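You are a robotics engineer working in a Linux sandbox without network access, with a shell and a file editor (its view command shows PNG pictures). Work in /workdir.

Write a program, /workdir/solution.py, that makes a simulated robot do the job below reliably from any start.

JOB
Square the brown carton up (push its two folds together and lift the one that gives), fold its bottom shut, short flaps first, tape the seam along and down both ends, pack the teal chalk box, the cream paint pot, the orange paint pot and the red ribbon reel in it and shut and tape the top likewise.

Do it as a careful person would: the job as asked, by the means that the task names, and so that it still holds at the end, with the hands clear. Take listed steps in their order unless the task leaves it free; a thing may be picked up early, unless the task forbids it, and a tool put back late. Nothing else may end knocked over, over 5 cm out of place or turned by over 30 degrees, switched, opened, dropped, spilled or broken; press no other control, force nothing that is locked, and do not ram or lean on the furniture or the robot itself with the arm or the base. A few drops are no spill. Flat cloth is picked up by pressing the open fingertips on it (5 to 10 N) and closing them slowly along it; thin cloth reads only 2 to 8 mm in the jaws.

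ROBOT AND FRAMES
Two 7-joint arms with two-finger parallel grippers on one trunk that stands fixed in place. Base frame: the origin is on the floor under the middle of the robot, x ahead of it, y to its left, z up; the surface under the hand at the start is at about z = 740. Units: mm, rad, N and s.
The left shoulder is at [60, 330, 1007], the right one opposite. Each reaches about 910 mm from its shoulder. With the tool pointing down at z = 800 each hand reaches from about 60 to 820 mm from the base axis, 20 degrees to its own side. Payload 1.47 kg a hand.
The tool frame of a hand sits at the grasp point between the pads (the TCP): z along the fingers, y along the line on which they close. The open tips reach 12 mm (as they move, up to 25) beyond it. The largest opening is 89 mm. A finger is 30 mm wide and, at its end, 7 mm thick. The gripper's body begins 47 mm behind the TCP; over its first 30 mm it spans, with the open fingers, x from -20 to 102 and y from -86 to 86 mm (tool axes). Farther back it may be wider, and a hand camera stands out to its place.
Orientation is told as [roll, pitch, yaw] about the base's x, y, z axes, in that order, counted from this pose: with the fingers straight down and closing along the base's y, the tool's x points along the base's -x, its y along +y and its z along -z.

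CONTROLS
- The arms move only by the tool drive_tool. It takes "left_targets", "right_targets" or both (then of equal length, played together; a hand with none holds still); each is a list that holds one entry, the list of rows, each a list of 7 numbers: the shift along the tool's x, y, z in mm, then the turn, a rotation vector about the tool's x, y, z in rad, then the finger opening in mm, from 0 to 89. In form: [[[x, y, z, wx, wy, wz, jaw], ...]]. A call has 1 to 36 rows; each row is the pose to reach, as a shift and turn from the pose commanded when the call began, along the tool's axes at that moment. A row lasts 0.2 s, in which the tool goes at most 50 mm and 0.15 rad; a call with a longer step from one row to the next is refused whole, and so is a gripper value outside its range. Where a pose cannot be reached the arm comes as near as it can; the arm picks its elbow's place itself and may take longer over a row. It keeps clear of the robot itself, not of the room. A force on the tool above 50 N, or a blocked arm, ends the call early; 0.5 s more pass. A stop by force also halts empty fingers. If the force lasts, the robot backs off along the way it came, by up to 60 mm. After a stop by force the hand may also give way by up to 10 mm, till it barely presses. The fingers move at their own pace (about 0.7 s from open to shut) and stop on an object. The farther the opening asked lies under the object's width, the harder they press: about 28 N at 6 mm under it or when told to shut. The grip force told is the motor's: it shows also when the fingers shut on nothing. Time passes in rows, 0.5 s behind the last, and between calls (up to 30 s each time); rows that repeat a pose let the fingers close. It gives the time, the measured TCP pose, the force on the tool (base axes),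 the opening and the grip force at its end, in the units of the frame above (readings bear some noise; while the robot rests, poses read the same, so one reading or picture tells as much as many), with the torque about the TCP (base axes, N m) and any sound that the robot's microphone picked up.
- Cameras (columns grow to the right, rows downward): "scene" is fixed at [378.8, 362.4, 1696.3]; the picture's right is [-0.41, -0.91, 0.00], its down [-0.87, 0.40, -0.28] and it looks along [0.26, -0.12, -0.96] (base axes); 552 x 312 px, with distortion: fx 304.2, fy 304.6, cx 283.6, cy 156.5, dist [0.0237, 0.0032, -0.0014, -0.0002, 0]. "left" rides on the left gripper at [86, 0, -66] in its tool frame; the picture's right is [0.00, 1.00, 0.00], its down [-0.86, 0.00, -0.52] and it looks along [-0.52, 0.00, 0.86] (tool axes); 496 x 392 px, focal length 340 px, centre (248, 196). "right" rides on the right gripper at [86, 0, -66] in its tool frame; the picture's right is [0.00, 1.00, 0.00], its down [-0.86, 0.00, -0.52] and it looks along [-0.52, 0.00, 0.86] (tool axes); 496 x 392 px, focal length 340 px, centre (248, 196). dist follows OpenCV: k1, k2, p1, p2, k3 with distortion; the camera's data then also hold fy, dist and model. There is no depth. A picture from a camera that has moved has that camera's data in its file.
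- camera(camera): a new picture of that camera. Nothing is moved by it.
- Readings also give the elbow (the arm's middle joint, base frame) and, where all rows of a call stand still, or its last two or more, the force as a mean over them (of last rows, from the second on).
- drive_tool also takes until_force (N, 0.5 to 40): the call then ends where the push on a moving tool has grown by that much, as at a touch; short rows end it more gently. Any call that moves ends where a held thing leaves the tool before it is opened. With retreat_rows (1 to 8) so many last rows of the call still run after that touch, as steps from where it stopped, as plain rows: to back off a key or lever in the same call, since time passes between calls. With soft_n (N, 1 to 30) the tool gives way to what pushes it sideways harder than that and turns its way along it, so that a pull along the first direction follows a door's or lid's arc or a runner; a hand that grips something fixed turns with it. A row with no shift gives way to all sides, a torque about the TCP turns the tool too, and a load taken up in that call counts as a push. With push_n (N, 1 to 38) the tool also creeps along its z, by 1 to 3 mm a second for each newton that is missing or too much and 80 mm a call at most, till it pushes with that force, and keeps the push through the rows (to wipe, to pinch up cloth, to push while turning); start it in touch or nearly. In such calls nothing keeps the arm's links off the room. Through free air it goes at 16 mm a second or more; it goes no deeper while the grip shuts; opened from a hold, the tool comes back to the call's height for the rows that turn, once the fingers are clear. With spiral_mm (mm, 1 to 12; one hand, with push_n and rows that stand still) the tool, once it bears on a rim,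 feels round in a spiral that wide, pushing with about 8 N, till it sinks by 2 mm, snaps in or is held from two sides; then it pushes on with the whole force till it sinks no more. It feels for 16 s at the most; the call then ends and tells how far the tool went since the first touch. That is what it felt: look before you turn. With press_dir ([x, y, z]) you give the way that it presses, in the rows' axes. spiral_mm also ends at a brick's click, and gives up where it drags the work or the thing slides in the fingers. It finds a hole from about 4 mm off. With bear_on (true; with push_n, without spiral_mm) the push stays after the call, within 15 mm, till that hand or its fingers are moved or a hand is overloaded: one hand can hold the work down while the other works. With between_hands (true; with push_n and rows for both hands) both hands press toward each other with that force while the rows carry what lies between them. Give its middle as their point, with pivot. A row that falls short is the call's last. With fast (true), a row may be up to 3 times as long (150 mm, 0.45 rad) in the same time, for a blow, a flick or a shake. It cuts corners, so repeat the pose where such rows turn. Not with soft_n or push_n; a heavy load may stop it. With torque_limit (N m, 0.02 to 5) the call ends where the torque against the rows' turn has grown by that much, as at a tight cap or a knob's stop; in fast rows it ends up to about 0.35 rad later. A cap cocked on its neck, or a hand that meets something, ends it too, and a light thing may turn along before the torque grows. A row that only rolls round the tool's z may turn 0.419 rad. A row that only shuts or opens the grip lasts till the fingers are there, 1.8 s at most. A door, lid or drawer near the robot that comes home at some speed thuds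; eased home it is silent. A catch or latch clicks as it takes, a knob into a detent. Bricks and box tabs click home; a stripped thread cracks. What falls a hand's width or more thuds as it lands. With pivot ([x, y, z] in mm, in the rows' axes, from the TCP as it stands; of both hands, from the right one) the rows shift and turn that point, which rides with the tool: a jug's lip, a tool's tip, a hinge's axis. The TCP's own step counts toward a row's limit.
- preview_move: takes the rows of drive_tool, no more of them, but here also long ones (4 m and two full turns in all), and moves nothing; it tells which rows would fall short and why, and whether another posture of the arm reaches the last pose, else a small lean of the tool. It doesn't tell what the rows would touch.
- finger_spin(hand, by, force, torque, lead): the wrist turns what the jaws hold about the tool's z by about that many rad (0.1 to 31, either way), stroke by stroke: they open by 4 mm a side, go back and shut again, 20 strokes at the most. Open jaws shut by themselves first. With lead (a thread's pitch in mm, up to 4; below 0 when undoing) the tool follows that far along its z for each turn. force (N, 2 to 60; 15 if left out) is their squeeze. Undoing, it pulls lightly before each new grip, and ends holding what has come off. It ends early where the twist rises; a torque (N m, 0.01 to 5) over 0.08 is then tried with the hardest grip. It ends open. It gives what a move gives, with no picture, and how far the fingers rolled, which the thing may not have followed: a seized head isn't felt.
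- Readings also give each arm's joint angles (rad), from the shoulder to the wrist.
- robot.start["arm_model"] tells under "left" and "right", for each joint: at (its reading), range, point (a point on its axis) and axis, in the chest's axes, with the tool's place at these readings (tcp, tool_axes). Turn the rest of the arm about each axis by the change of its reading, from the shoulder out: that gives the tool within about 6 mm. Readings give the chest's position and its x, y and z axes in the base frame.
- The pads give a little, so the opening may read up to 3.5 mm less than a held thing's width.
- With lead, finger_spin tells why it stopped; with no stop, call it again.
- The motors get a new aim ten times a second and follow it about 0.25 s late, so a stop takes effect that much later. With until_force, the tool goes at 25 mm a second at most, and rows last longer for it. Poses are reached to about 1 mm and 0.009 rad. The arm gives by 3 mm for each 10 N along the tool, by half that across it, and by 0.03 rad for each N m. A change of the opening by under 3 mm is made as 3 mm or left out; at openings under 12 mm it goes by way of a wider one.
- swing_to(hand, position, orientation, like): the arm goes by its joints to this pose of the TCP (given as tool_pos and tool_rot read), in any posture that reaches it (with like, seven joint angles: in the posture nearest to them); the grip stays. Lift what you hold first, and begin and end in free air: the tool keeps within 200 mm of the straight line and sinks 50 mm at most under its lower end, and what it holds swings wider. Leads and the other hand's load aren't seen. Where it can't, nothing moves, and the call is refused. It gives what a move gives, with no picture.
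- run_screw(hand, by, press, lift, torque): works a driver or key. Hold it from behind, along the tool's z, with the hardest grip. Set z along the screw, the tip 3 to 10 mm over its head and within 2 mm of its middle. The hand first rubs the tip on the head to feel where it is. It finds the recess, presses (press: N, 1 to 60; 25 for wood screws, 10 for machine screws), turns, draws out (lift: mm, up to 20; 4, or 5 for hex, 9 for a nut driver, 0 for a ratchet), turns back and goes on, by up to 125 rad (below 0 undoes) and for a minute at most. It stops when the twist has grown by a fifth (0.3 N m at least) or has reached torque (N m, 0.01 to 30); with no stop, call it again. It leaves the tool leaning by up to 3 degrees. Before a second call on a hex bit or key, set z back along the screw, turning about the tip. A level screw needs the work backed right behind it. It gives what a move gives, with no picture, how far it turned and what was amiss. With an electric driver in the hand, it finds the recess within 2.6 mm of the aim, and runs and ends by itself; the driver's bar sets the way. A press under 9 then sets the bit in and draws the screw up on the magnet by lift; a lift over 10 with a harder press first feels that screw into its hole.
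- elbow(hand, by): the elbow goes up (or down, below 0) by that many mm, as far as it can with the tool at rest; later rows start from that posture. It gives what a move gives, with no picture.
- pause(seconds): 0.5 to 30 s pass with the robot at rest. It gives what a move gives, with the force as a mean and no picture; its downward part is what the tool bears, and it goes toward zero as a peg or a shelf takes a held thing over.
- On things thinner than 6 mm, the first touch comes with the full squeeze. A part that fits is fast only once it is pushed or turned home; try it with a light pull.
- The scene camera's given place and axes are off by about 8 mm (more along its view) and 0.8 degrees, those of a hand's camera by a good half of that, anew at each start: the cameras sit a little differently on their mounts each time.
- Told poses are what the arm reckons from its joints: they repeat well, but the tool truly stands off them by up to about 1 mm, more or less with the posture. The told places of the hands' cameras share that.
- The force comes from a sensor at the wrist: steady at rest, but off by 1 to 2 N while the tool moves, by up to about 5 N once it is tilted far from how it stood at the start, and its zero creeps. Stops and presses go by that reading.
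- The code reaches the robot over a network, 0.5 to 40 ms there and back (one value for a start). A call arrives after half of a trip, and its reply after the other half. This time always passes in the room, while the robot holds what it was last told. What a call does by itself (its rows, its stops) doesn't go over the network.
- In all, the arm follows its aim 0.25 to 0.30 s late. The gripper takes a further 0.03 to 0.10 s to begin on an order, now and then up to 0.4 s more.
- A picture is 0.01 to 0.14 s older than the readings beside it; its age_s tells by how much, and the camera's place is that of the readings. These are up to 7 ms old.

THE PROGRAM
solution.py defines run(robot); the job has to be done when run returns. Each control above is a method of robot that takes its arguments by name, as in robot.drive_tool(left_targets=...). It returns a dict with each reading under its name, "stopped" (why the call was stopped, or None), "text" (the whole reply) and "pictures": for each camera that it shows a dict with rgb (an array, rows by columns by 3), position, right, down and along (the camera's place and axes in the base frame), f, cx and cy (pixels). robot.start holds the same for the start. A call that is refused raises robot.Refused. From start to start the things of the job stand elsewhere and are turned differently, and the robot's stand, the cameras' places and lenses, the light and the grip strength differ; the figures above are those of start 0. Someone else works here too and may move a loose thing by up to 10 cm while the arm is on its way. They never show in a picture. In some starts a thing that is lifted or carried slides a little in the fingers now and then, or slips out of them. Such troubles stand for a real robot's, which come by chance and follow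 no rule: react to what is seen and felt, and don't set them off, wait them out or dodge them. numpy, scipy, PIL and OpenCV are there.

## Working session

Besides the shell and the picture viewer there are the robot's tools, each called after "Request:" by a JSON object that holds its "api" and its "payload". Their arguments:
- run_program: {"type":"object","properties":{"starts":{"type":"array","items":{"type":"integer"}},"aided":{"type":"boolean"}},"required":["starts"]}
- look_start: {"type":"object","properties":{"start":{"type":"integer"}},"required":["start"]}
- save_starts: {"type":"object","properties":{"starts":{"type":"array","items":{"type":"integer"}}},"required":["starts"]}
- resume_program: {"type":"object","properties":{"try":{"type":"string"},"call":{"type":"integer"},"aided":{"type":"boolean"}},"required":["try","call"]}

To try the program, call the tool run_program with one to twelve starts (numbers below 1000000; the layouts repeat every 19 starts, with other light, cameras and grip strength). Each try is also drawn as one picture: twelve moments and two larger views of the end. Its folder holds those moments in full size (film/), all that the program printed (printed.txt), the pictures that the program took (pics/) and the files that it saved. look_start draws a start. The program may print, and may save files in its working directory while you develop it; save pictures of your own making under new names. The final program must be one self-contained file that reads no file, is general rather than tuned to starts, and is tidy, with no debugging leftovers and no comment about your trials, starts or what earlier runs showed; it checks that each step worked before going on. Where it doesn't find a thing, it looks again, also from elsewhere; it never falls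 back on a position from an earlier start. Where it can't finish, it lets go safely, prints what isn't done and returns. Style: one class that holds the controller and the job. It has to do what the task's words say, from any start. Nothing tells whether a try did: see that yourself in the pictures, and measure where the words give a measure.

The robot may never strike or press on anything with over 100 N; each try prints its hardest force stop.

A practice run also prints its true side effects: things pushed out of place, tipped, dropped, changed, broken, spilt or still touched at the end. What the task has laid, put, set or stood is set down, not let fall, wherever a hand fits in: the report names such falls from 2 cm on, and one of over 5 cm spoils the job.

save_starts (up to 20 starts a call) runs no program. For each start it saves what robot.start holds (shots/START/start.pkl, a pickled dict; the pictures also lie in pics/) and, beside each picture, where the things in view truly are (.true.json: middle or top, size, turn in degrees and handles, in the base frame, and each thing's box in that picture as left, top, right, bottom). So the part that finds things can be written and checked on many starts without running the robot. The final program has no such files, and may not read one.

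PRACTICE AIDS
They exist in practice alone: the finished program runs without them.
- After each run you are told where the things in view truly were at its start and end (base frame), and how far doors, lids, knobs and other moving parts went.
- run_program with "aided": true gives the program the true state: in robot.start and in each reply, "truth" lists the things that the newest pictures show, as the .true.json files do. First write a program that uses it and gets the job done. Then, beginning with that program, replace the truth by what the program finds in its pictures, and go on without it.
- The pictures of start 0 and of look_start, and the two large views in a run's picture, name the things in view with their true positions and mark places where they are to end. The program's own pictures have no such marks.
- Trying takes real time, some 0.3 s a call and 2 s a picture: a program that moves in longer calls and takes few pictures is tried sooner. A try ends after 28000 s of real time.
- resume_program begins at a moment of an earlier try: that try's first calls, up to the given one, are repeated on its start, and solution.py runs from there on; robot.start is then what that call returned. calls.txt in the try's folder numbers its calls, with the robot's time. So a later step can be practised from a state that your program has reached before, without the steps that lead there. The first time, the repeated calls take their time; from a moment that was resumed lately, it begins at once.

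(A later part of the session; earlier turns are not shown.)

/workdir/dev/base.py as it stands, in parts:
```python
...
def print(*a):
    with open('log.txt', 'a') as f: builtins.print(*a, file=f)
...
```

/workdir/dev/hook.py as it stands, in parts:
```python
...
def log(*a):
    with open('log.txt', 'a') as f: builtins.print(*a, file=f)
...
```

```bash
cd /workdir && cat src/c_eyes.py src/c_room.py src/d_find.py
```

```text
    # Seeing

    def view(self, hand):
        """A new picture of a hand's camera, as warmth, greenness and lightness against the table's grey."""
        picture = self.robot.camera(camera=hand)['pictures'][hand]
        return self.develop(hand, picture)

    def develop(self, hand, picture):
        red, green, blue = np.log(cv2.GaussianBlur(picture['rgb'].astype(np.float32), (0, 0), 0.8) + 6).transpose(2, 0, 1)
        tint = np.dstack([red - blue, green - (red + blue) / 2, (red + green + blue) / 3])
        if hand not in self.grey:
            plain = (np.abs(tint[..., 0]) < 0.22) & (np.abs(tint[..., 1]) < 0.1)
            plain &= tint[..., 2] > np.percentile(tint[..., 2], 60) - 0.4
            self.grey[hand] = np.median(tint[plain], axis=0)
        tint -= self.grey[hand]
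        bare = ((np.abs(tint[..., :2]) < (0.1, 0.06)).all(axis=2) & (tint[..., 2] > -0.6)).astype(np.float32)
        for channel in (0, 1):
            tint[..., channel] -= cv2.blur(tint[..., channel] * bare, (121, 121)) / (cv2.blur(bare, (121, 121)) + 0.1)
        rows, columns = np.indices(tint.shape[:2])
        fingers = (tint[..., 2] < -0.45) & (np.abs(tint[..., :2]).max(axis=2) < 0.25) & (rows > picture['cy'] + 35)
        if self.width(hand) > 80:
            fingers &= np.abs(columns - picture['cx']) > 90
        tint[cv2.dilate(fingers.astype(np.uint8), np.ones((7, 7))) > 0] = np.nan
        basis = np.column_stack([picture[name] for name in ('right', 'down', 'along')])
        return dict(hand=hand, tint=tint, position=vec(*picture['position']), basis=basis,
                    darkest=-1.0, f=picture['f'], centre=vec(picture['cx'], picture['cy']) - 0.5)

    def project(self, view, points):
        """Pixels (column, row) of points, with the camera's mount as it has been measured."""
        mount = self.mount[view['hand']]
        local = (points - view['position']) @ view['basis'] - mount[:3]
        local = local + np.cross(local, np.radians(mount[3:]))
        return local[..., :2] / np.maximum(local[..., 2:], 5) * view['f'] + view['centre']

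    @staticmethod
    def likeness(view, colour):
        """How much each pixel has of a colour, from 0 to 1."""
        if colour not in view:
            hue = vec(*COLOURS[colour])
            strength = np.linalg.norm(hue)
            share = view['tint'][..., :2] @ hue / strength ** 2
            astray = np.abs(view['tint'][..., :2] @ vec(-hue[1], hue[0])) / strength
            like = np.minimum(share, 2.2 - astray / (0.03 + 0.1 * strength * np.maximum(share, 1)))
            if colour in ('card', 'cream'):
                like = np.minimum(like, (1.9 - share) * 3 if colour == 'card' else 3 - share)
            view[colour] = np.nan_to_num(np.clip(like * (view['tint'][..., 2] > -1.7), 0, 1), nan=0.5).astype(np.float32)
        return view[colour]

    @staticmethod
    def sample(image, pixels, outside=np.nan):
        flat = np.clip(pixels, -9, 9999).reshape(-1, 2).astype(np.float32)
        flat = np.resize(flat, (len(flat) // 1000 + 1, 1000, 2))
        values = cv2.remap(image, flat, None, cv2.INTER_LINEAR, borderValue=float(outside))
        return values.ravel()[:pixels.size // 2].reshape(pixels.shape[:-1])

    def covered(self, view, colour, points):
        """The share of the points at which a picture has a colour."""
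        return np.mean(self.sample(self.likeness(view, colour), self.project(view, np.array(points)), 0) > 0.6)

    def outline(self, view, bodies):
        """Points on a shape's outline in a picture: (two corners, the part between them, the normal, colour)."""
        marks, first = [], 0
        cover = {colour: np.zeros(view['tint'].shape[:2], np.float32) for _, colour in bodies if colour}
        for points, colour in bodies:
            pixels = np.clip(self.project(view, points), -3000, 3000)
            hull = cv2.convexHull(pixels.astype(np.float32), returnPoints=False)[:, 0]
            for mask in [cover[colour]] if colour else cover.values():
                cv2.fillConvexPoly(mask, np.round(pixels[hull] * 16).astype(np.int32), 1 if colour else 0.5, shift=4)
            for a, b in zip(hull, np.roll(hull, -1)) if colour else ():
                side = pixels[b] - pixels[a]
                count = round(np.linalg.norm(side) / 5)
                normal = vec(side[1], -side[0]) / (np.linalg.norm(side) + 1e-9)
                for part in (np.arange(count) + 0.5) / max(count, 1):
                    marks.append((first + a, first + b, part, *normal, *(pixels[a] + side * part),
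                                  list(cover).index(colour)))
            first += len(points)
        marks = np.array(marks).reshape(-1, 8)
        for index, colour in enumerate(cover):
            mine = marks[marks[:, 7] == index]
            inner, outer, beyond = (self.sample(cover[colour], mine[:, 5:7] + mine[:, 3:5] * out) for out in (-3, 2, 5))
            yield colour, mine[(inner > 0.9) & (outer < 0.1) & (beyond < 0.1)]

    def edges(self, view, bodies, reach):
        """Where the picture has each colour's edge near the outline, and how many points could be tried."""
        steps = np.arange(-reach - 3, reach + 3.1, 0.5)
        found, tried = [], 0
        for colour, marks in self.outline(view, bodies):
            pixels = marks[:, None, 5:7] + marks[:, None, 3:5] * steps[:, None]
            like = np.nan_to_num(self.sample(self.likeness(view, colour), pixels), nan=0.5)
            total = np.cumsum(like, axis=1) - like / 2
            drop = (2 * total[:, 6:-6] - total[:, :-12] - total[:, 12:]) / 6
            best = np.argmax(drop - 0.15 * np.abs(steps[6:-6]) / reach, axis=1)
            rows = np.arange(len(marks))
            inner, outer = like[rows, best], like[rows, best + 12]
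            middle = ((total[rows, best + 12] - total[rows, best]) / 12 - outer) / np.maximum(inner - outer, 0.1)
            offset = steps[best] + 6 * np.clip(middle, 0.2, 0.8)
            light = self.sample(view['tint'][..., 2].copy(), marks[:, 5:7] + marks[:, 3:5] * (offset[:, None] + 4))
            clear = light > view['darkest']
            marks[:, 5:7] += marks[:, 3:5] * offset[:, None]
            found.append(marks[clear & (drop[rows, best] > 0.4)])
            tried += clear.sum()
        return np.vstack(found), tried

    def fit(self, shape, guess, spread, views, reaches=(12, 6, 3, 3), calibrate=False):
        """The shape's values that lay its outline on the pictures' edges, and the share of it that matches."""
        count = len(guess)
        guess, spread = vec(*guess), vec(*spread)
        if calibrate:
            guess, spread = np.r_[guess, np.zeros(12)], np.r_[spread, np.tile([5, 5, 5, 0.4, 0.4, 0.4], 2)]

        def misfit(values):
            if calibrate:
                self.mount = dict(zip(HANDS, values[count:].reshape(2, 6)))
            corners = np.vstack([points for points, _ in shape(values[:count])])
            errors = []
            for view, (marks, _) in zip(views, seen):
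                a, b = corners[marks[:, 0].astype(int)], corners[marks[:, 1].astype(int)]
                pixels = self.project(view, a + (b - a) * marks[:, 2:3])
                errors.append(((pixels - marks[:, 5:7]) * marks[:, 3:5]).sum(axis=1))
            return np.concatenate(errors)

        def robust(values):
            errors = misfit(values) / (reach / 4)
            return np.r_[errors / (1 + errors ** 2) ** 0.4, (values - guess) / spread]

        values = np.r_[guess[:count], *self.mount.values()][:len(guess)]
        for reach in reaches:
            seen = [self.edges(view, shape(values[:count]), reach) for view in views]
            values = least_squares(robust, values, x_scale=spread, max_nfev=12, ftol=1e-4).x
        matching = (np.abs(misfit(values)) < 1.5).sum()
        return values[:count], matching / max(20, sum(tried for _, tried in seen))

    def belied(self, bodies, views):
        """The share of the carton's outline with card just outside it or with none just inside."""
        middle, wrong = np.vstack([points for points, _ in bodies]).mean(axis=0), []
        for view in views:
            card = self.likeness(view, 'card')
            steps = np.arange(6, 13, 1.5)[:, None] * view['f'] / np.linalg.norm(middle - view['position'])
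            for _, marks in self.outline(view, bodies):
                outer, inner = (marks[:, None, 5:7] + marks[:, None, 3:5] * steps * side for side in (1, -1))
                beyond, light = self.sample(card, outer), self.sample(view['tint'][..., 2].copy(), inner)
                within = self.sample(np.maximum(card, self.likeness(view, 'orange')), inner)
                bad = (beyond > 0.7).all(axis=1) | ((within < 0.35) & (light > -1)).all(axis=1)
                wrong += bad[~np.isnan(beyond + light).any(axis=1)].tolist()
        return sum(wrong) / (len(wrong) + 20)

    def search(self, shape, guess, views, span, turns, step=10):
        """The place within a span and these turns where the shape best covers its colours."""
        origin = vec(guess[0], guess[1], 0)
        grid = np.arange(-span, span + 1, step)
        shifts = np.array([(x, y, 0) for x in grid for y in grid])
        best = (-1, None)
        for angle in turns:
            scores = []
            for colour in {colour for _, colour in shape(guess)}:
                points = np.vstack([(body + (body.mean(axis=0) - body) * 0.12)[::max(1, len(body) // 16 * 2 - 1)]
                                    for body, own in shape((*guess[:2], guess[2] + angle, *guess[3:])) if own == colour])
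                for view in views:
                    if 'soft ' + colour not in view:
                        like = np.where(view['tint'][..., 2] < -1.0, np.maximum(0.5, self.likeness(view, colour)),
                                        self.likeness(view, colour))
                        view['soft ' + colour] = cv2.GaussianBlur(like, (0, 0), 2.5)
                    pixels = self.project(view, shifts[:, None] + points)
                    scores.append(self.sample(view['soft ' + colour], pixels, 0.5).mean(axis=1))
            score = np.mean(scores, axis=0)
            if score.max() > best[0]:
                best = (score.max(), (*(origin + shifts[score.argmax()])[:2], guess[2] + angle, *guess[3:]))
        return vec(*best[1])


    def steps_across(self, views, middles, runs, normal):
        """Steps in lightness across lines on the table, and where they lead from bare table to something grey."""
        points = middles[:, None] + runs
        sides = [np.concatenate([np.dstack([
            self.sample(view['tint'][..., i].copy(), self.project(view, points + normal * side)) for i in range(3)])
            for view in views], axis=1) for side in (-18, -5, 5, 18)]
        usable = np.all([np.abs(side[..., 0]) < 0.15 for side in sides], axis=0)
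        usable &= (sides[1][..., 2] > -0.8) & (np.abs(sides[0][..., 2] - sides[1][..., 2]) < 0.1)
        return np.nan_to_num(sides[2][..., 2] - sides[1][..., 2]), usable

    def table_front(self, views, inside):
        """The x of the table's front edge, looked for from a point on the table."""
        xs = np.arange(inside, 100, -2)
        step, usable = self.steps_across(views, np.outer(xs, X) + Z * TABLE, np.outer(range(-300, 420, 8), Y), -X)
        scores = (usable & (np.abs(step) > 0.08)).sum(axis=1) / (usable.sum(axis=1) + 40)
        first = np.argmax(scores > 0.6 * scores.max())
        return float(xs[first + 2]) if scores.max() > 0.25 and first < len(xs) - 2 else None

    def table_side(self, views, front):
        """The y of the dark gap between the table and the wall."""
        ys = np.arange(340, 760, 2)
        step, usable = self.steps_across(views, np.outer(ys, Y) + Z * TABLE,
                                         np.outer(front + np.arange(20, 480, 5), X), Y)
        scores = (np.clip(-step, -0.15, 0.15) * usable).sum(axis=1) / (usable.sum(axis=1) + 20)
        return float(ys[scores.argmax()]) if scores.max() > 0.02 else None

    def leaflet_foot(self, views, front, y):
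        """The middle and the yaw of the leaflet's lower edge, looked for about this y."""
        xs, best = front + np.arange(330, 600, 3), (0.2, None)
        for yaw, aside in itertools.product(range(-18, 19, 2), range(-90, 91, 30)):
            step, usable = self.steps_across(views, np.outer(xs, X) + vec(0, y + aside, TABLE),
                                             np.outer(range(-204, 205, 12), along(yaw + 90)), along(yaw))
            marked = usable & (step > 0.15)
            scores = (marked.sum(axis=1) - (usable & ~marked).sum(axis=1) / 2) / 50
            if scores.max() > best[0]:
                best = (scores.max(), (float(xs[scores.argmax()]), y + aside, yaw))
        return best[1]

    # Finding things

    def look(self, height=1080.0, **ways):
        """Flies the hands to their viewpoints and returns what they see."""
        self.fly(height, **ways)
        return [self.view(hand) for hand in ways]

    def overhead(self, hand, x, y, distance=420.0):
        """A view straight down on a point of the table, or from as near to it as the arm gets."""
        way = viewpoint(vec(min(x, 820), min(y, (self.side or 475) - 170), TABLE), distance=distance)
        return self.look(**{hand: self.within_reach(hand, way)})

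    def park(self, *hands):
        for hand in hands:
            self.fly(1080, **{hand: (PARKED[hand], tool(0), 89)})

    def locate(self, shape, guesses, spread, views):
        """The values of a shape at one of the guesses or round about; None if the pictures don't show it."""
        best = (0.36, None)
        for wide, guess in itertools.product((False, True), guesses):
            if best[0] < (0.7 if wide else 0.85):
                start = self.search(shape, guess, views, 130, range(-36, 37, 6)) if wide else guess
                values, share = self.fit(shape, start, spread, views)
                best = max(best, (share - self.belied(shape(values), views), values), key=lambda option: option[0])
        return best[1]

    def slot_is_left(self, place, views):
        """Whether the dark slots between the blank's upper flaps lie on the side against its yaw."""
        middle, u, v = axes(place, 11)
        darkness = []
        for side in (-1, 1):
            points = middle + np.array([[u * (side * 35 + a) + v * b for a in range(-8, 9)]
                                        for b in (-110, -90, -70, 70, 90, 110)])
            light = np.vstack([self.sample(view['tint'][..., 2].copy(), self.project(view, points)) for view in views])
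            darkness.append(np.nan_to_num(np.ptp(light, axis=1)).sum())
        return darkness[0] > darkness[1]

    def survey(self):
        """Finds the blank, measures the cameras' mounts on it, and maps the table and the things on it."""
        for x in (500, 620, 400):
            views = self.look(right=(vec(x, -120, 1090), tool(-90), 89)) + self.look(left=(vec(x, 220, 1090), tool(90), 89))
            self.mount = {hand: np.zeros(6) for hand in HANDS}
            guesses = [self.search(flat_blank, (x, 50, yaw), views, 240, range(0, 45, 5), 15) for yaw in range(-180, 0, 45)]
            blank = min((self.fit(flat_blank, guess, (50, 50, 20), views, (20, 12))[0] for guess in guesses),
                        key=lambda place: self.belied(flat_blank(place), views))
            blank, share = self.fit(flat_blank, blank, (50, 50, 20), views, (12, 6, 5), calibrate=True)
            if share > 0.6:
                break
        else:
            raise Unfinished("the flat carton wasn't found")
        x, y = np.clip(blank[0], 420, 600), np.clip(blank[1], -40, 140)
        self.park('right')
        views += self.look(left=(vec(x, y + 10, 1080), tool(-90), 89))
        views += self.look(0, left=(vec(x - 40, y + 120, 900), tool(0, 10), 89))
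        left = self.overhead('left', x - 60, 300) + self.overhead('left', x + 130, 300)
        views += self.look(right=(vec(x, y - 80, 1080), tool(90), 89))
        views += self.look(0, right=(vec(x - 40, y - 110, 920), tool(0, 10), 89))
        right = self.overhead('right', x + 130, y - 60) + self.overhead('right', x + 20, y - 310)
        views += left + right
        blank, _ = self.fit(flat_blank, blank, (50, 50, 20), views, (8, 5, 3, 3), calibrate=True)
        blank[2] = wrap(blank[2] + (90 if self.slot_is_left(blank, views[:2]) else 270)) - 90
        self.carton, self.shape = vec(*blank, FLAT), lying_tube
        self.front = self.table_front(views, round(blank[0]) - 60) or blank[0] - 130
        self.side = self.table_side(left, self.front) or 450.0
        self.leaflet = self.leaflet_foot(views, self.front, self.side - 480) or (self.front + 375, self.side - 480, 0)
        for name in GOODS:
            self.places[name] = self.spot(name, left)
        self.places['tape gun'] = self.spot_gun(right[1:])
        for name in [name for name, place in self.places.items() if place is None]:
            self.find(name)

    def patches(self, view, colour):
        """Where a picture clearly has a colour; cream is pale, so it must also be lighter than what is round it."""
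        mask = self.likeness(view, colour) > 0.6
        if colour == 'cream':
            light = np.nan_to_num(view['tint'][..., 2], nan=-0.5)
            mask &= light > cv2.blur(light, (101, 101)) + 0.16
        return cv2.morphologyEx(mask.astype(np.uint8), cv2.MORPH_OPEN, np.ones((4, 4)))

    def blobs(self, view, colour, height):
        """Points at a height under the middles of a picture's patches of a colour."""
        _, _, stats, middles = cv2.connectedComponentsWithStats(cv2.dilate(self.patches(view, colour), np.ones((7, 7))))
        for area, middle in zip(stats[1:, 4], middles[1:]):
            ray = view['basis'] @ vec(*((middle - view['centre']) / view['f']), 1)
            depth = (TABLE + height - view['position'][2]) / ray[2]
            if depth > 0 and 900 < area * (depth / view['f']) ** 2 < 14000:
                yield view['position'] + ray * depth

    def spot(self, name, views):
        """Where one of the goods stands or lies on the table, or None."""
        best = (0.48, None, self.sizes[name])
        for tipped in (False, True):
            shape, size = good(name, tipped)
            for point in [point for view in views for point in self.blobs(view, GOODS[name][0], size[2] * 0.7)]:
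                free = self.gap(np.array([(*point, 0)]), self.obstacles(*self.places)) > 0
                if free and point[0] > self.front - 10 and point[1] > self.side - 640:
                    turns = range(0, 180, 10) if size[0] > size[1] else [0]
                    guess = self.search(shape, (*point[:2], 0), views, 16, turns, 4)
                    place, share = self.fit(shape, guess, (20, 20, 20), views, (8, 5, 3))
                    best = max(best, (share - 0.1 * tipped, place, size), key=lambda option: option[0])
        self.sizes[name] = best[2]
        return best[1]

    def spot_gun(self, views):
        """Where the tape gun lies, or None: its red handle leads away from the red hub of its roll."""
        view, = views
        red = cv2.GaussianBlur(self.likeness(view, 'red'), (0, 0), 4)

        def bearings(point, line):
            lines = np.array([point + line @ turn(Z, yaw).T for yaw in range(360)])
            redness = self.sample(red, self.project(view, lines), 0).mean(axis=1)
            return [wrap(redness.argmax())] if redness.max() > 0.45 else []

        guesses = [(hub - turn(Z, yaw) @ GUN_HUB, yaw, 0) for hub in self.blobs(view, 'red', 54)
                   for yaw in bearings(hub, np.array([(x, -17, -12) for x in range(-130, -30, 10)]) - GUN_HUB)]
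        if self.gun_home is not None:
            guesses += [(handle + along(yaw + back) * 90 - turn(Z, yaw + back) @ turn(X, rest) @ (0, -17, 0), yaw + back, rest)
                        for handle in self.blobs(view, 'red', 30)
                        for yaw in bearings(handle, np.outer(range(-45, 46, 10), X))
                        for back in (0, 180) for rest in GUN_RESTS if rest]
        best = (0.5, None, 0)
        for point, yaw, rest in guesses:
            shape, marks = (functools.partial(lying_gun, rest=rest, bodies=bodies) for bodies in (None, GUN_MARKS))
            place = (*point[:2], yaw)
            if rest:
                place = self.search(marks, place, views, 30, range(-9, 10, 3), 5)
            place, share = self.fit(shape, place, (20, 20, 20), views)
            if rest:
                seen = min(self.covered(view, colour, points) for points, colour in marks(place))
                share = min(share + 0.1 * (rest == -90), seen + 0.15)
            best = max(best, (share, place, rest), key=lambda option: option[0])
        self.gun_rest = best[2]
        return best[1]

    def find(self, name):
        """Looks for the gun or one of the goods, first where it last was."""
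        hand, ys = ('right', (780, 630, 480)) if name == 'tape gun' else ('left', (170, 320, 470))
        last = [self.places[name][:2]] if self.places.get(name) is not None else []
        for x, y in last + [(self.front + depth, self.side - y) for y in ys for depth in (300, 140, 430)]:
            views = self.overhead(hand, x, y, 400)
            place = self.spot_gun(views) if name == 'tape gun' else self.spot(name, views)
            if place is not None:
                self.places[name] = place
                return place
        raise Unfinished(f"the {name} wasn't found")

    def find_carton(self, shape, *guesses, spread=(15, 15, 6, 4, 10, 5)):
        """Looks at the carton from both sides and notes how it stands; returns the views."""
        spread = spread[:len(guesses[0])]
        target = np.mean([points.mean(axis=0) for points, _ in shape(guesses[0])], axis=0)
        for yaws, tilt, distance in (((100, -80), 33, 430), ((125, -110), 30, 460), ((70, -130), 25, 400)):
            views = self.look(**{hand: self.within_reach(hand, viewpoint(target, yaw, tilt, distance))
                                 for hand, yaw in zip(HANDS, yaws)})
            values = self.locate(shape, guesses, spread, views)
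            if values is not None:
                self.carton, self.shape = values, shape
                return views
        raise Unfinished("the carton isn't as it should be")

    def find_carton_afresh(self):
        """Looks for the carton however its walls and flaps stand, as it is thought to lie or else as it lay before."""
        for shape, values in filter(None, ((self.shape, self.carton), self.earlier)):
            try:
                return self.find_carton(shape, values, *((*values[:3], *form) for form in FORMS[shape]))
            except Unfinished:
                continue
        raise Unfinished("the carton wasn't found again")

    def check_carton(self, *hands):
        """Makes sure that nobody has moved the carton; a doubt that a closer look has cleared isn't raised again."""
        if self.belied(self.shape(self.carton), [self.view(hand) for hand in hands]) > 0.12:
            cleared = self.doubted is not None and np.linalg.norm(self.doubted - self.carton[:3]) < 6
            self.doubted = None if cleared else self.carton[:3].copy()
            self.ensure(cleared, "the carton has been moved")

    def approach(self, height, **ways):
        """Flies the hands to where they begin their work on the carton."""
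        self.ensure(self.fly(height, **ways), "the carton can't be reached")
        self.check_carton(*ways)

    def feel_down(self, *pairs):
        """Lowers both hands gently through room that should be free."""
        self.ensure(self.move_both(*pairs, step=5, until_force=7), "the hands didn't get to the carton")

    def obstacles(self, *without):
        """Blocks for the wall, the leaflet, what stands behind and on the far right, and the loose things."""
        foot, forth, _ = axes(self.leaflet)
        blocks = [(500, self.side + 510, 0, 2000, 500, 0, 3000), (500, self.side - 1245, 0, 2000, 300, 0, 835),
                  (self.front + 720, self.side - 130, 0, 200, 130, 0, 835)]
        blocks += [(*(foot + forth * (back + 100))[:2], self.leaflet[2], 100, 235, 0, top)
                   for back, top in ((-5, 790), (12, 845), (32, 900), (52, 955), (72, 1010))]
        for name, place in self.places.items():
            if name in without or place is None:
                continue
            if name == 'tape gun':
                middle, u, v = axes(place)
                blocks += [(*(middle + u * a + v * b)[:2], place[2], *size) for a, b, *size in (
                    (36, 10, 0, 0, 54, 798), (-88, -17, 65, 11, 0, 783), (55, -25, 100, 25, 13, 798))]
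            else:
                length, width, height = self.sizes[name]
                size = (length / 2, width / 2, 0) if length > width else (0, 0, width / 2)
                blocks.append((*place[:3], *size, TABLE + height))
        return blocks

    @staticmethod
    def rim_balls(place, length, width):
        """Small balls round a footprint on the table."""
        middle, u, v = axes(place, 10)
        rim = [(a, b) for a in np.linspace(-1, 1, 15) for b in (-1, 1)]
        rim += [(a, b) for a in (-1, 1) for b in np.linspace(-0.8, 0.8, 9)]
        return np.array([(*(middle + u * a * length / 2 + v * b * width / 2), 1) for a, b in rim])

    def arm_room(self, hand, way, blocks):
        """The gap that elbow and forearm keep at a way point; far below zero if it is out of reach."""
        q = self.inverse(hand, *way[:2])
        if q is None:
            return -100.0
        other = self.chain[HANDS[hand == 'left']]['point'][0]
        return self.gap(self.arm_balls(hand, q), blocks + [(*other[:2], 0, 0, 0, 90, 1400)])

    def choose(self, options, blocks, enough=18.0):
        """The value of the option (value, cost, balls, {hand: way points}) with most room for its cost, and that room."""
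        ranked = []
        for value, cost, balls, ways in options:
            ways = [(hand, way) for hand in ways for way in ways[hand]]
            balls = np.vstack([*balls, *(self.hand_balls(*way) for _, way in ways)])
            ranked.append((min(enough, self.gap(balls, blocks)), cost, value, ways))
        best = (-np.inf, None, None)
        for room, cost, value, ways in sorted(ranked, key=lambda option: option[1] - option[0]):
            for hand, way in ways:
                if room - cost > best[0]:
                    room = min(room, self.arm_room(hand, way, blocks))
            if room - cost > best[0]:
                best = (room - cost, value, room)
        return best[1:]


    def around(self, name):
        return self.obstacles(name) + [(*self.carton[:3], 116, 81, 0, TABLE + WAIST[self.shape] + 128)]

    def point_at(self, hand, name, point, by):
        """Brings the shut fingertips over a point from which they can go on by a stretch; returns the way to it."""
        options = []
        for yaw, lean in itertools.product(range(0, 360, 30), (0, -15, 15, -30, 30, -45, 45)):
            rotation = tool(yaw, lean)
            way = (point - rotation @ vec(-FINGER_EDGE * np.sign(lean), 0, tip_reach(0)), rotation, 0)
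            options.append((way, abs(lean) / 8 + abs(wrap(yaw)) / 60, [],
                            {hand: [raised(way, 50), (way[0] + by, rotation, 0)]}))
        way, room = self.choose(options, self.around(name), 24)
        self.ensure(room > 0 and self.fly(1000, **{hand: raised(way, 50)}), f"the {name} is out of reach")
        return way

    def slide(self, hand, name, top, by, depth=20):
        """Slides a thing over the table under the fingertips, which feel for its top from a point down to a depth."""
        way = self.point_at(hand, name, top, by)
        if self.move(hand, raised(way, 10), step=5, rest=2, until_force=5):
            zero = self.force(hand)
            if self.touch(hand, -Z * depth, 2.5):
                self.press(hand, -Z, 9 if name == 'tape gun' else 6, 0.3, zero)
                self.shift(hand, by, step=8)
                self.places[name] = self.places[name] + by
        self.shift(hand, Z * (depth + 30), step=15)
```

```bash
cd /workdir && cat src/h_pack.py src/f_flaps.py; cat dev/mkdev.sh; cat dev/hook.py 2>/dev/null | head -150; ls dev
```

```text
    # Packing

    def grip_height(self, name):
        length, width, height = self.sizes[name]
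        return np.clip(height - 6, 30, 38 if length > width else 48)

    def packing_way(self, name, slot, place, floor=FLOOR):
        """The hand where it lets go of one of the goods in a carton at this place."""
        length, width, _ = self.sizes[name]
        point, u, _ = axes(place, floor + self.grip_height(name))
        lean, yaw = STANCES[slot]
        return point + u * slot * (LENGTH - length - 15) / 2, tool(place[2] + yaw, lean), width + (4 if slot else 6)

    def grasps(self, name, slot, place, step):
        """Options for gripping one of the goods at a place as it is held in the carton."""
        length, width, _ = self.sizes[name]
        for yaw in (place[2], place[2] + 180) if length > width else range(0, 360, step):
            way = (axes(place, self.grip_height(name))[0], tool(yaw, STANCES[slot][0]), width + 18)
            yield way, abs(wrap(yaw)) / 45, [], {'left': [way, raised(way, 110)]}

    def draw_in(self, name, slot):
        """Slides one of the goods to where the hand can take it."""
        length, width, height = self.sizes[name]
        place, options = self.places[name], []
        for bearing, distance in itertools.product(range(0, 360, 24), (45, 70, 100, 130)):
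            by = along(bearing) * distance
            swept = [self.rim_balls(place + by * part, length, width) * (1, 1, 1, -8) for part in (0.4, 0.7, 1)]
            options += [(by, cost + distance / 20, swept, ways) for _, cost, _, ways in
                        self.grasps(name, slot, place + by, 45) if place[0] + by[0] > self.front + 45]
        self.slide('left', name, axes(place, height)[0], self.choose(options, self.around(name), 24)[0])

    def pick(self, name, slot):
        for _ in range(8):
            way, room = self.choose(self.grasps(name, slot, self.places[name], 10), self.around(name))
            if room < 7:
                self.find(name)
                if self.choose(self.grasps(name, slot, self.places[name], 10), self.around(name))[1] < 7:
                    self.draw_in(name, slot)
                continue
            size = tuple(self.sizes[name])
            place = self.spot(name, self.look(1000, left=raised(way, 110)))
            if place is None or np.linalg.norm((place - self.places[name])[:2]) > 12 or size != tuple(self.sizes[name]):
                self.find(name)
                continue
            self.places[name] = place
            way, _ = self.choose(self.grasps(name, slot, place, 10), self.around(name))
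            self.fly(left=raised(way, 50))
            if self.move('left', way, step=5, until_force=5):
                self.grip('left', 0)
                if abs(self.width('left') - size[1]) < 6:
                    self.held['left'], self.taken = (name, self.width('left')), way
                    self.shift('left', Z * 30, step=6, rest=2)
                    return
                self.grip('left', way[2])
            self.shift('left', Z * 80, step=15)
            self.find(name)
        raise Unfinished(f"the {name} couldn't be picked up")

    def set_down(self, way, higher=0.0):
        """Lowers what the left hand holds, which may have slid or may land higher, until it stands, and lets go."""
        self.ensure(self.move('left', (way[0] + Z * (higher + 28),), step=10, until_force=5), "something is in the way")
        self.touch('left', -Z * (higher + 36), 2.5)
        self.release(way[2])

    def release(self, opening):
        del self.held['left']
        self.grip('left', opening)
        self.move('left', (vec(*self.aim['left'][0][:2], 1000),), step=15)

    def contents(self):
        """Looks into the carton; for each of the goods in it, the points (along, across) of the floor that it hides."""
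        middle, u, v = axes(self.carton, 30)
        grid = np.mgrid[-104:105:4, -68:69:4].reshape(2, -1).T
        view, = self.overhead('left', *self.carton[:2], 400)
        pixels = self.project(view, middle + grid @ np.array([u, v]))
        hidden = {name: grid[self.sample(self.patches(view, colour), pixels, 0) > 0] for name, (colour, _, _) in GOODS.items()}
        return {name: points for name, points in hidden.items() if len(points) > 45}

    def put_in(self, name, contents):
        """Sets one of the goods on its place in the carton or, if something has fallen there, on the lowest one."""
        length, _, _ = self.sizes[name]

        def filling(slot):
            middle = (slot * (LENGTH - length - 15) / 2, 0)
            return max([0] + [self.sizes[other][2] for other, points in contents.items()
                              if (np.linalg.norm(points - middle, axis=1) < length / 2).sum() > 8])

        slot = min(STANCES, key=lambda slot: filling(slot) + 10 * (slot != GOODS[name][2]))
        self.pick(name, slot)
        way = self.packing_way(name, slot, self.carton)
        self.ensure(self.fly(1000, 0.8, left=(vec(*way[0][:2], 1000), way[1], 0)), f"the {name} can't be brought over the carton")
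        self.check_carton('right')
        self.set_down(way, filling(slot))

    def pack(self):
        self.bring_to_station()
        self.fly(1080, right=viewpoint(axes(self.carton, 80)[0], -85, 42, 450))
        contents = self.contents()
        for name in GOODS:
            if name not in contents and name in self.places:
                self.put_in(name, contents)
                contents = self.contents()
                self.ensure(name in contents, f"the {name} isn't in the carton")
            self.places.pop(name, None)
        self.find_carton(self.shape, self.carton)

    # The whole job

    def let_go(self):
        """Puts back what the hands hold and takes them clear."""
        self.sync()
        if 'left' in self.held:
            self.fly(1000, 0.8, left=(*raised(self.taken, 100)[:2], 0))
            self.move('left', (self.taken[0] - Z * 5,), step=3, until_force=3)
            self.release(self.taken[2])
        if self.aim['left'][0][2] < 1000:
            self.shift('left', Z * 60, step=15)
        if 'right' in self.held:
            self.put_gun_back()

    def attempt(self, step):
        """Does a step; after trouble it lets go, looks for the carton afresh and tries again."""
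        for left in range(7, -1, -1):
            try:
                if left < 7 and self.shape:
                    self.let_go()
                    self.find_carton_afresh()
                return step()
            except (Unfinished, self.robot.Refused):
                if not left:
                    raise

    def work(self):
        steps = [('finding the things', self.survey), ('squaring the carton up', self.square_up),
                 ('standing it up', self.stand_up),
                 ('shutting the bottom', self.shut), ('taping the bottom', self.tape),
                 ('turning it over', self.turn_over), ('packing', self.pack),
                 ('shutting the top', self.shut), ('taping the top', self.tape)]
        for index, (_, step) in enumerate(steps):
            try:
                self.attempt(step)
            except (Unfinished, self.robot.Refused) as trouble:
                print(f'Stopped: {trouble}. Not done: ' + ', '.join(name for name, _ in steps[index:]) + '.')
                break
        with contextlib.suppress(Unfinished, self.robot.Refused):
            self.let_go()
            self.park(*HANDS)


def run(robot):
    CartonJob(robot).work()
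    # Folding the flaps

    def fold_flaps(self):
        """Folds the short flaps and holds them down while the long ones are folded over them."""
        top, u, v = axes(self.carton, WAIST[self.shape] + HEIGHT / 2)
        yaw = self.carton[2]

        def far_short(fold, lever, off=0.0, lift=0.0):
            """The left hand's far finger draws the flap in; its near finger ends on the other short flap."""
            rotation = tool(yaw - 90, 10)
            point = (top + u * LENGTH / 2 + v * 30 + Z * (lift - CARD) + (Z * cos(fold) - u * sin(fold)) * lever
                     + (u * cos(fold) + Z * sin(fold)) * (CARD + off))
            return point - u * 44.5 - rotation @ vec(-15, 0, tip_reach(89)), rotation, 89

        def near_short(fold, lever, off=0.0, lift=0.0):
            hinge = top - u * LENGTH / 2 - v * 15 + Z * (lift - CARD)
            return on_flap(hinge, -u, fold, lever, turn(u, 10) @ palm_frame(-u, 30), 0, off)

        def right_edge(fold, sunk=0.0):
            """The fingers' ends bear on the flap's edge, which keeps the carton from sliding."""
            edge = (Z * cos(fold) + v * sin(fold)) * (FLAP + 1 - sunk) + (Z * sin(fold) - v * cos(fold)) * CARD
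            return top - v * WIDTH / 2 - u * 84 + edge - palm_frame(-v, 30) @ vec(2, 0, tip_reach(0)), palm_frame(-v, 30), 0

        def right_long(fold, lever, off=0.0, lift=0.0):
            return on_flap(top - v * WIDTH / 2 - u * 84 + Z * lift, -v, fold, lever, palm_frame(-v, 30), 0, off)

        def left_long(fold, lever, off=0.0, lift=0.0):
            rotation = frame(-Z * cos(30) - v * sin(30), u)
            return on_flap(top + v * WIDTH / 2 - u * 80 + Z * lift, v, fold, lever, rotation, 0, off)

        self.approach(1060, left=far_short(0, 68, 10, 90), right=near_short(0, 60, 15, 90))
        self.feel_down((far_short(0, 68, 10), near_short(0, 60, 12)))
        stages = ((0, 68, 0, 60), (8, 66, 10, 56), (16, 64, 22, 52), (26, 63, 36, 48), (38, 62, 52, 44),
                  (50, 62, 68, 42), (62, 63, 84, 40), (78, 64, 94, 40), (96, 65, 96, 40))
        self.move_both(*((far_short(*stage[:2]), near_short(*stage[2:])) for stage in stages), step=5)
        self.move('right', near_short(96, 40, 30), near_short(96, 20, 100), step=25)
        self.fly(right=(right_edge(0)[0] + Z * 60 - v * 120, *right_edge(0)[1:]))
        self.move('right', raised(right_edge(0), 50), raised(right_edge(0), 8), step=25, rest=2)
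        zero = self.force('right')
        self.move('right', raised(right_edge(0), 1), step=4)
        self.ensure(self.press('right', -Z, 5, 0.4, zero, 2), "the long flap isn't where it should be")
        sunk = self.aim['right'][0][2] - right_edge(0)[0][2] + 2
        self.move('right', *(raised(right_edge(fold, 3.5), sunk) for fold in range(4, 49, 4)), step=4)
        self.move('left', far_short(96, 65, 0, 40), (far_short(96, 65, 0, 110)[0] + v * 30,), step=20)
        self.move('right', *(right_long(*stage) for stage in ((56, 62), (64, 55), (75, 50), (91, 50))), step=5)
        self.move('left', left_long(0, 68, 25, 60), left_long(0, 68, 12))
        spiral = ((0, 68), (8, 65), (16, 62), (24, 59), (32, 56), (42, 53), (52, 51), (62, 50), (75, 50), (91, 50))
        self.move('left', *(left_long(*stage) for stage in spiral), step=5, rest=2)
        self.move_both(*((left_long(*stage), right_long(*stage))
                         for stage in ((70, 50), (45, 50), (30, 50, 10), (30, 50, 30, 60))), step=10)

    def shut(self):
        self.bring_to_station()
        if self.carton[5] < 28:
            self.fold_flaps()
            self.find_carton(self.shape, *((*self.carton[:3], *form) for form in (FOLDED, SHORT_FOLDED)),
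                             spread=(15, 15, 6, 2, 5, 10))
            self.ensure(self.carton[5] > 28, "the flaps didn't fold")

    def hold_flaps(self):
        """Closes the left hand's fingers on both long flaps until they lie flat, and presses on them."""
        top, u, _ = axes(self.carton, WAIST[self.shape] + HEIGHT / 2)
        rotation = tool(self.carton[2], 25)

        def closing(fold):
            opening = min(89.0, WIDTH - 2 * (58 * sin(fold) - CARD * cos(fold)))
            point = top - u * 80 + Z * (58 * cos(fold) + CARD * sin(fold))
            return point - rotation @ vec(-15, 0, tip_reach(opening)), rotation, opening

        self.approach(1080, left=(*raised(closing(40), 90)[:2], 89))
        zero = self.force('left')
        self.ensure(self.move('left', (*closing(40)[:2], 89), step=5, until_force=7), "the long flaps stand too high")
        self.move('left', *(closing(fold) for fold in range(42, 91, 4)), step=4)
        self.press('left', -Z, 16, 0.5, zero)

#!/bin/bash
# mkdev.sh 'python body of run(robot)'
cd /workdir; for f in src/*.py; do cat $f; done > solution.py; cat dev/hook.py >> solution.py
python3 - "$1" <<'P' >> solution.py
import sys
print('def run(robot):'); print('    try:')
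for l in sys.argv[1].split('\n'): print('        '+l)
print('    except Exception: log(*[l for l in traceback.format_exc().split(chr(10)) if chr(94) not in l][-5:])')
P
python3 -m py_compile solution.py

import types, builtins, pickle, time, sys, traceback
np.set_printoptions(precision=1, suppress=True, linewidth=200)
def log(*a):
    with open('log.txt', 'a') as f: builtins.print(*a, file=f)
def caller():
    f = sys._getframe(2); out = []
    while f and len(out) < 2:
        n = f.f_code.co_name
        if n not in ('play', 'move', 'move_both', 'shift', 'note', 'fly', 'look', 'wrapped', 'touch', 'press', 'grip', '<listcomp>', '<genexpr>', 'roll'): out.append(n)
        f = f.f_back
    return '<'.join(out)
I = lambda v: np.round(v).astype(int)
class Dev(CartonJob):
    verbose = ()
    def __init__(s, robot):
        s.n = 0; s.truth = {}; s.lt = []; s.np = 0
        s.keep(robot.start)
        super().__init__(robot)
        inner = robot.swing_to
        def swing_to(**k):
            q = s.joints(k['hand'])
            try: r = inner(**k)
            except robot.Refused as e: log('  #%d REFUSED' % s.n, k['hand'], I(q * 10), I(vec(*k['like']) * 10), str(e)[:90]); raise
            if np.abs(vec(*r[k['hand'] + '_joint angles']) - k['like']).max() > .15: log('  #%d SWING' % s.n, k['hand'], I(q * 10), I(vec(*k['like']) * 10), I(vec(*r[k['hand'] + '_joint angles']) * 10))
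            return r
        s.robot = types.SimpleNamespace(**{n: getattr(robot, n) for n in ('start', 'drive_tool', 'camera', 'Refused', 'pause', 'elbow', 'preview_move')}, swing_to=swing_to)
    def keep(s, rep):
        s.lt = rep.get('truth') or []
        for t in s.lt: s.truth[t['name']] = t
    def note(s, rep):
        s.n += 1; s.keep(rep); who = caller()
        if rep.get('stopped') and 'as much as was asked' not in rep['stopped']: log('  #%d STOP' % s.n, who, rep['stopped'][:90])
        for l in rep['text'].split('\n'):
            if 'out of reach' in l: log('  #%d SHORT' % s.n, who, l[:5], l[l.find('row'):][:130])
        for k in rep:
            if 'hardest' in k and rep[k] != s.__dict__.get('hard'): s.hard = rep[k]; log('  #%d >>' % s.n, who, k, rep[k], I(vec(*rep['left_elbow'])), I(vec(*rep['right_elbow'])))
        r = super().note(rep)
        if 'lay_tape' in who: s.__dict__.setdefault('rips', []).append({None: '.'}.get(rep.get('heard') or None) or ''.join(w[0] for w in rep['heard'].split(', ')) + ' '); s.q1 = max(s.__dict__.get('q1', 0), abs(s.joints('right')[0]))
        if s.side:
            m = s.wall_room(s.joints('left'))
            if m < 20: log('  #%d WALL %.0f' % (s.n, m), who, I(s.joints('left') * 10), I(s.pose('left')[0]))
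        if 'set_elbow' in who: s.swings = s.__dict__.get('swings', 0) + 1
        big = max(np.linalg.norm(s.force(h)) for h in HANDS) > 32
        if big or any(v in who for v in s.verbose) or (rep.get('heard') and 'rip' not in rep['heard']):
            log('  #%d' % s.n, who[:12], 'S' if rep['stopped'] else '', *['%s%s F%s w%.0f' % (h[0], I(s.pose(h)[0]), s.force(h), s.width(h)) for h in HANDS], rep.get('heard') or '', s.cs())
        return r
    def cs(s):
        T = {t['name']: t for t in s.lt}; c = T.get('brown carton')
        a = ' '.join('%s%s=%.0f' % (n[13], {'bott': 'B', 'top ': 'T', 'wall': 'W'}[n.split(' ', 3)[3][:4]], t['now']) for n, t in sorted(T.items()) if 'now' in t and n.startswith('brown carton') and abs(t['now']) >= 1 and 'back wall' not in n and 'right wall' not in n)
        return ('C%s y%d t%d ' % (I(c['centre']), c['yaw'], c['tilt']) if c else '') + a
    def view(s, hand):
        rep = s.robot.camera(camera=hand); s.n += 1; s.keep(rep); p = rep['pictures'][hand]
        pickle.dump((dict(p), s.lt, {k: v for k, v in s.now.items() if k.startswith(('left', 'right'))}, s.mount, s.grey), open('v_%03d%s.pkl' % (s.n, hand[0]), 'wb'))
        return s.develop(hand, p)
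    def fit(s, shape, *a, **k):
        r = super().fit(shape, *a, **k); s.share = r[1]; s.last = r[0]; s.__dict__.setdefault('shares', []).append(round(float(r[1]), 2)); return r
    def unwind(s, hand):
        q = s.joints(hand); n = s.n; super().unwind(hand)
        if s.n > n: log('  #%d UNWIND' % s.n, hand, I(q * 10), I(s.joints(hand) * 10))
    def belied(s, *a):
        s.bel = super().belied(*a); return s.bel
    def locate(s, *a, **k):
        s.shares = []; return super().locate(*a, **k)
    def state(s):
        pickle.dump({k: (v.__name__ if k == 'shape' and v else v) for k, v in s.__dict__.items() if k not in ('earlier', 'robot', 'now', 'lt', 'truth', 'move', 'move_both')}, open('s_%03d.pkl' % s.n, 'wb'))
def spy(name, show):
    inner = getattr(CartonJob, name)
    def wrapped(s, *a, **k):
        try: r = inner(s, *a, **k)
        except Exception as e:
            if not getattr(e, 'told', 0): log('#%d' % s.n, name, 'RAISED', repr(e), '%.2f %.2f' % (s.__dict__.get('share', 0), s.__dict__.get('bel', 0)), s.cs()); e.told = 1
            raise
        log('#%d' % s.n, name, *show(s, r, *a)); s.state(); return r
    setattr(Dev, name, wrapped)
def thing(s, name):
    t = s.truth.get('red tape gun' if 'gun' in name else name)
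    return (I(t['centre']), t.get('yaw'), t.get('tilt')) if t else None
def err(s, name):
    t = s.truth.get('red tape gun' if 'gun' in name else name); p = s.places.get(name)
    return None if t is None or p is None else '%s%s' % (name[:3], I(np.r_[p[:2] - t['centre'][:2], wrap(2 * (p[2] - t['yaw'])) / 2 if name[:3] in ('tap', 'tea') else 0]))
def seat_truth(s):
    g = [t for t in s.lt if t['name'] == 'red tape gun']
    if not g: return None
    p, R = s.pose('right'); c = R.T @ (vec(*g[0]['centre']) - p); h = R.T @ (vec(*g[0]['handles'][0]) - p); d = c - h
    ga = math.degrees(math.atan2(d[2], d[0])); RG = tool(0, ga)
    return '%.1f %s' % (ga, (-RG @ c + vec(-93.8, -17, 0) - RG @ h) / 2)
spy('survey', lambda s, r: (s.carton, s.front, s.side, s.leaflet, *[err(s, n) for n in s.places]))
spy('find_carton', lambda s, r, *a: (s.shape.__name__, s.carton, s.shares, s.cs()))
spy('place_for_blank', lambda s, r: (r,))
spy('place_for_carton', lambda s, r: (r,))
spy('take_folds', lambda s, r: (r and round((r[1] - r[0]) @ along(s.carton[2])),))
spy('carry', lambda s, r, *a: (True, I(s.joints('left') * 10), I(s.joints('right') * 10), 'swings', s.__dict__.get('swings')))
spy('find', lambda s, r, n: (n, r, err(s, n), *((s.gun_rest, thing(s, n)) if 'gun' in n else (s.sizes[n], thing(s, n)))))
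spy('take_gun', lambda s, r: (s.places['tape gun'], seat_truth(s)))
spy('measure_seat', lambda s, r: (s.seat[0], '%.1f' % math.degrees(math.atan2(s.seat[1][0, 2], -s.seat[1][2, 2])), '%.2f' % s.share, 'true', seat_truth(s), I(s.joints('right') * 10)))
spy('put_gun_back', lambda s, r: (thing(s, 'gun'),))
spy('is_taped', lambda s, r, *a: (np.round(s.shown, 2).tolist(),))
spy('check_carton', lambda s, r, *a: ('%.2f' % s.bel,))
for n in ('flip_gun', 'drag_gun', 'slide', 'upset_gun', 'fetch_gun'): spy(n, lambda s, r, *a: (s.gun_rest, thing(s, 'gun'), s.cs()[:20]))
spy('let_go', lambda s, r: ())
for n in ('square_up', 'stand_up', 'shut', 'tape', 'turn_over', 'pack'): spy(n, lambda s, r: ('OK',))
spy('pick', lambda s, r, n, *a: (n, s.width('left'), I(s.joints('left') * 10)))
spy('put_in', lambda s, r, n, *a: (n, thing(s, n), s.cs()))
spy('contents', lambda s, r: ({n[:3]: (len(p), *I(p.mean(0)).tolist()) for n, p in r.items()}, [(t['name'][:3], t['tilt']) for t in s.lt if t['name'] in GOODS and t['tilt'] > 3]))
for n in ('fold_flaps', 'hold_flaps'): spy(n, lambda s, r: (s.cs(),))
spy('lay_tape', lambda s, r: (''.join(s.__dict__.pop('rips')), 'q1=%.1f' % s.__dict__.pop('q1')))
def restore(j, path):
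    d = pickle.load(open(path, 'rb')); d['shape'] = globals().get(d['shape']); j.__dict__.update(d)
def resumed(robot, run, n):
    robot.start['arm_model'] = pickle.load(open('/workdir/sv/%s/start.pkl' % (int(run.split('start')[1]) % 19), 'rb'))['arm_model']
    j = Dev(robot); restore(j, '/workdir/runs/%s/s_%03d.pkl' % (run, n)); return j
def split_moves(j):
    mv, mb = j.move, j.move_both
    def move(hand, *ways, **k): return all([mv(hand, w, **k) for w in ways])
    def move_both(*pairs, **k): return all([mb(p, **k) for p in pairs])
    j.move, j.move_both = move, move_both
def drops(j, kinds):
    for kind, part in kinds:
        j.park('left'); j.take_gun()
        goal = j.roller_way(145, -55, 88, -130) if kind == 'out' else j.roller_way(40, 50, 80, -170)
        rows = j.flight('right', goal, 1000, 0.6); rows = rows[:max(2, int(len(rows) * part))]
        j.held.clear(); j.play({'right': rows}); p = j.pose('right')[0]; j.grip('right', 89); j.robot.pause(seconds=2); j.n += 1
        j.places['tape gun'] = vec(p[0], p[1], 0); log('DROP', kind, part, I(p))
        j.attempt(lambda: (j.find_carton_afresh(), j.park('left'), j.fetch_gun(), j.find_carton_afresh())); j.gun_home = None; j.shut()
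def prefix(j):
    for step in (j.survey, j.square_up, j.stand_up, j.shut): j.attempt(step)
def trace(j, hand='right', n=2):
    pl = j.play
    def play(paths, **k):
        if 'until_force' in k or len(paths) > 1 or j.width(hand) > 30: return pl(paths, **k)
        rows = paths[hand]
        for i in range(0, len(rows), n):
            pl({hand: rows[i:i + n]}, **k); g = j.truth['red tape gun']; p, R = j.pose(hand)
            c = R.T @ (vec(*g['centre']) - p); h = R.T @ (vec(*g['handles'][0]) - p)
            log(i, I(p), 'h', I(h), 'c', I(c), g['tilt'], j.force(hand), j.width(hand))
            if j.width(hand) < 10: raise KeyError
        return True
    j.play = play
an.py
base.py
c1.py
col.py
e1.py
e10.py
e11.py
e12.py
e13.py
e14.py
e15.py
e16.py
e17.py
e18.py
e19.py
e2.py
e20.py
e21.py
e22.py
e23.py
e24.py
e25.py
e26.py
e27.py
e3.py
e4.py
e5.py
e6.py
e7.py
e8.py
e9.py
ed.py
gl.sh
hook.py
lg.sh
lgs.sh
mk.sh
mkdev.sh
mont.py
mv.sh
off.py
pk.py
shut.py
t1.py
t10.py
t11.py
t12.py
t13.py
t14.py
t15.py
t16.py
t17.py
t18.py
t19.py
t2.py
t20.py
t21.py
t22.py
t23.py
t24.py
t25.py
t26.py
t27.py
t28.py
t29.py
t3.py
t30.py
t31.py
t32.py
t33.py
t4.py
t5.py
t6.py
t7.py
t8.py
t9.py
vis.py
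```

```bash
cd /workdir && ls runs | tail -8; python3 - <<'P'
import re,numpy as np,glob
f=glob.glob('runs/078*/log.txt')[0]
for l in open(f):
    m=re.match(r'(\d+) \[(.*?)\] h \[(.*?)\] c \[(.*?)\] (\S+) \[(.*?)\] (\S+)',l)
    if not m: print(l.strip()[:150]); continue
    p,h,c=[np.array(m.group(i).split(),float) for i in (2,3,4)]
    d=(c-h)[[0,2]]; n=np.linalg.norm(d); d/=n; e=np.array([d[1],-d[0]]); r=np.array([0,6.])-h[[0,2]]
    print(m.group(1),int(p[2]),'al %.0f ac %.0f rho %.0f y %d %d'%(r@d-93.8,r@e,np.degrees(np.arctan2(d[0],d[1])),h[1],c[1]),m.group(5),m.group(6),m.group(7))
P
```

```text
074_start27
074_start28
074_start33
074_start36
075_start28
076_start23
077_start23
078_start20
0 788 al -120 ac 3 rho -87 y 0 -17 176 -1.2 -0.5 -3.2 22.0
2 821 al -120 ac 4 rho -78 y 0 -17 168 -0.5 -0.2 -3.2 22.0
4 854 al -123 ac 7 rho -70 y 0 -17 160 -0.6  0.1 -1.9 22.0
6 887 al -124 ac 10 rho -61 y 0 -17 152 -0.7  0.1 -1.8 22.0
8 921 al -126 ac 11 rho -54 y 0 -17 143 -0.7 -0.1 -2.  22.0
10 954 al -126 ac 17 rho -42 y 0 -18 133 -0.6  0.  -2.3 22.0
12 987 al -125 ac 21 rho -29 y 0 -18 119 -0.6 -0.1 -2.  22.0
14 1020 al -120 ac 32 rho 1 y 0 -16 89 -0.7  0.2 -2.5 22.0
16 1050 al -121 ac 31 rho 1 y 0 -17 89 -0.6 -0.1 -4.2 22.0
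18 1050 al -120 ac 30 rho 1 y 0 -17 89 -0.7 -0.1 -3.6 22.0
20 1050 al -121 ac 30 rho 1 y -1 -16 88 -0.7 -0.3 -3.9 22.0
22 1050 al -120 ac 30 rho 1 y 0 -16 89 -0.4  0.2 -4.2 22.0
24 1050 al -120 ac 32 rho 1 y 0 -17 89 -0.4  0.1 -3.9 22.0
26 1050 al -120 ac 32 rho 2 y -1 -16 89 -0.3 -0.4 -3.9 22.0
28 1050 al -121 ac 32 rho 1 y 0 -16 90 -0.1  0.  -3.9 22.0
30 1050 al -120 ac 32 rho 2 y 0 -17 91 -0.3 -0.2 -4.1 22.0
32 1050 al -120 ac 32 rho 2 y -1 -17 92 -0.3 -0.1 -4.2 22.0
34 1050 al -120 ac 32 rho 2 y -1 -16 92 -0.4  0.  -4.3 22.0
36 1049 al -120 ac 31 rho 1 y -1 -17 93 -0.3  0.1 -4.1 22.0
38 1050 al -120 ac 30 rho 1 y 0 -16 94 -0.3  0.1 -4.2 22.0
40 1050 al -120 ac 31 rho 1 y 0 -16 96 -0.5  0.4 -3.6 22.0
42 1050 al -121 ac 31 rho 1 y 0 -16 97 -0.2  0.  -4.1 22.0
44 1051 al -120 ac 31 rho 1 y -1 -17 99 -0.2  0.  -3.8 22.0
46 1050 al -121 ac 31 rho 1 y -1 -17 100 -0.4  0.3 -4.1 22.0
48 1050 al -120 ac 31 rho 1 y 0 -17 102 -1.1  0.5 -4.4 22.0
50 1050 al -120 ac 31 rho 2 y -1 -17 103 -0.1  0.  -4.1 22.0
52 1050 al -113 ac 36 rho 24 y -1 -15 82 -0.4  0.4 -4.1 22.0
54 1050 al -114 ac 36 rho 24 y -1 -15 84 -0.2  0.3 -4.3 22.0
56 1050 al -113 ac 36 rho 25 y -1 -15 85 -0.2  0.1 -4.3 22.0
58 1050 al -114 ac 36 rho 24 y 0 -15 86 -0.3  0.4 -4.2 22.0
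60 1050 al -113 ac 36 rho 25 y 0 -15 86 -0.4  0.  -3.9 22.0
0 1048 al -114 ac 36 rho 24 y -1 -15 81 -0.4 -0.1 -4.  22.0
2 1046 al -114 ac 36 rho 24 y 0 -15 76 -0.6 -0.4 -4.2 22.0
4 1044 al -115 ac 35 rho 20 y -1 -15 73 -0.4  0.  -4.2 22.0
6 1042 al -116 ac 35 rho 15 y 0 -15 72 -0.3  0.  -4.4 22.0
8 1041 al -118 ac 34 rho 10 y 0 -15 72 -0.4 -0.1 -3.4 22.0
10 1038 al -119 ac 33 rho 5 y 0 -15 71 -0.6  0.1 -3.5 22.0
12 1036 al -120 ac 32 rho 3 y 0 -16 68 -0.3  0.  -4.2 22.0
14 1036 al -124 ac 26 rho -14 y 1 -16 79 -0.7 -0.1 -3.8 22.0
#220 STOP flip_gun<regrip_gun stopped in row 31 (right hand): the held thing left the tool; the commanded pose is now th
#220 flip_gun RAISED Slipped('the tape gun slipped out of the hand') 0.10 0.05 C[431  21 864] y-10 t90 bB=41 fB=45 lB=86 lW=90 rB=86
0 831 al -93 ac 56 rho 65 y 2 -8 0 -0.3  0.   0.3 55.5
self.check_hold()   File "solution.py", line 474, in check_hold     raise Slipped(f'the {name} slipped out of the hand') <run_path>.Slipped: the tape 
```

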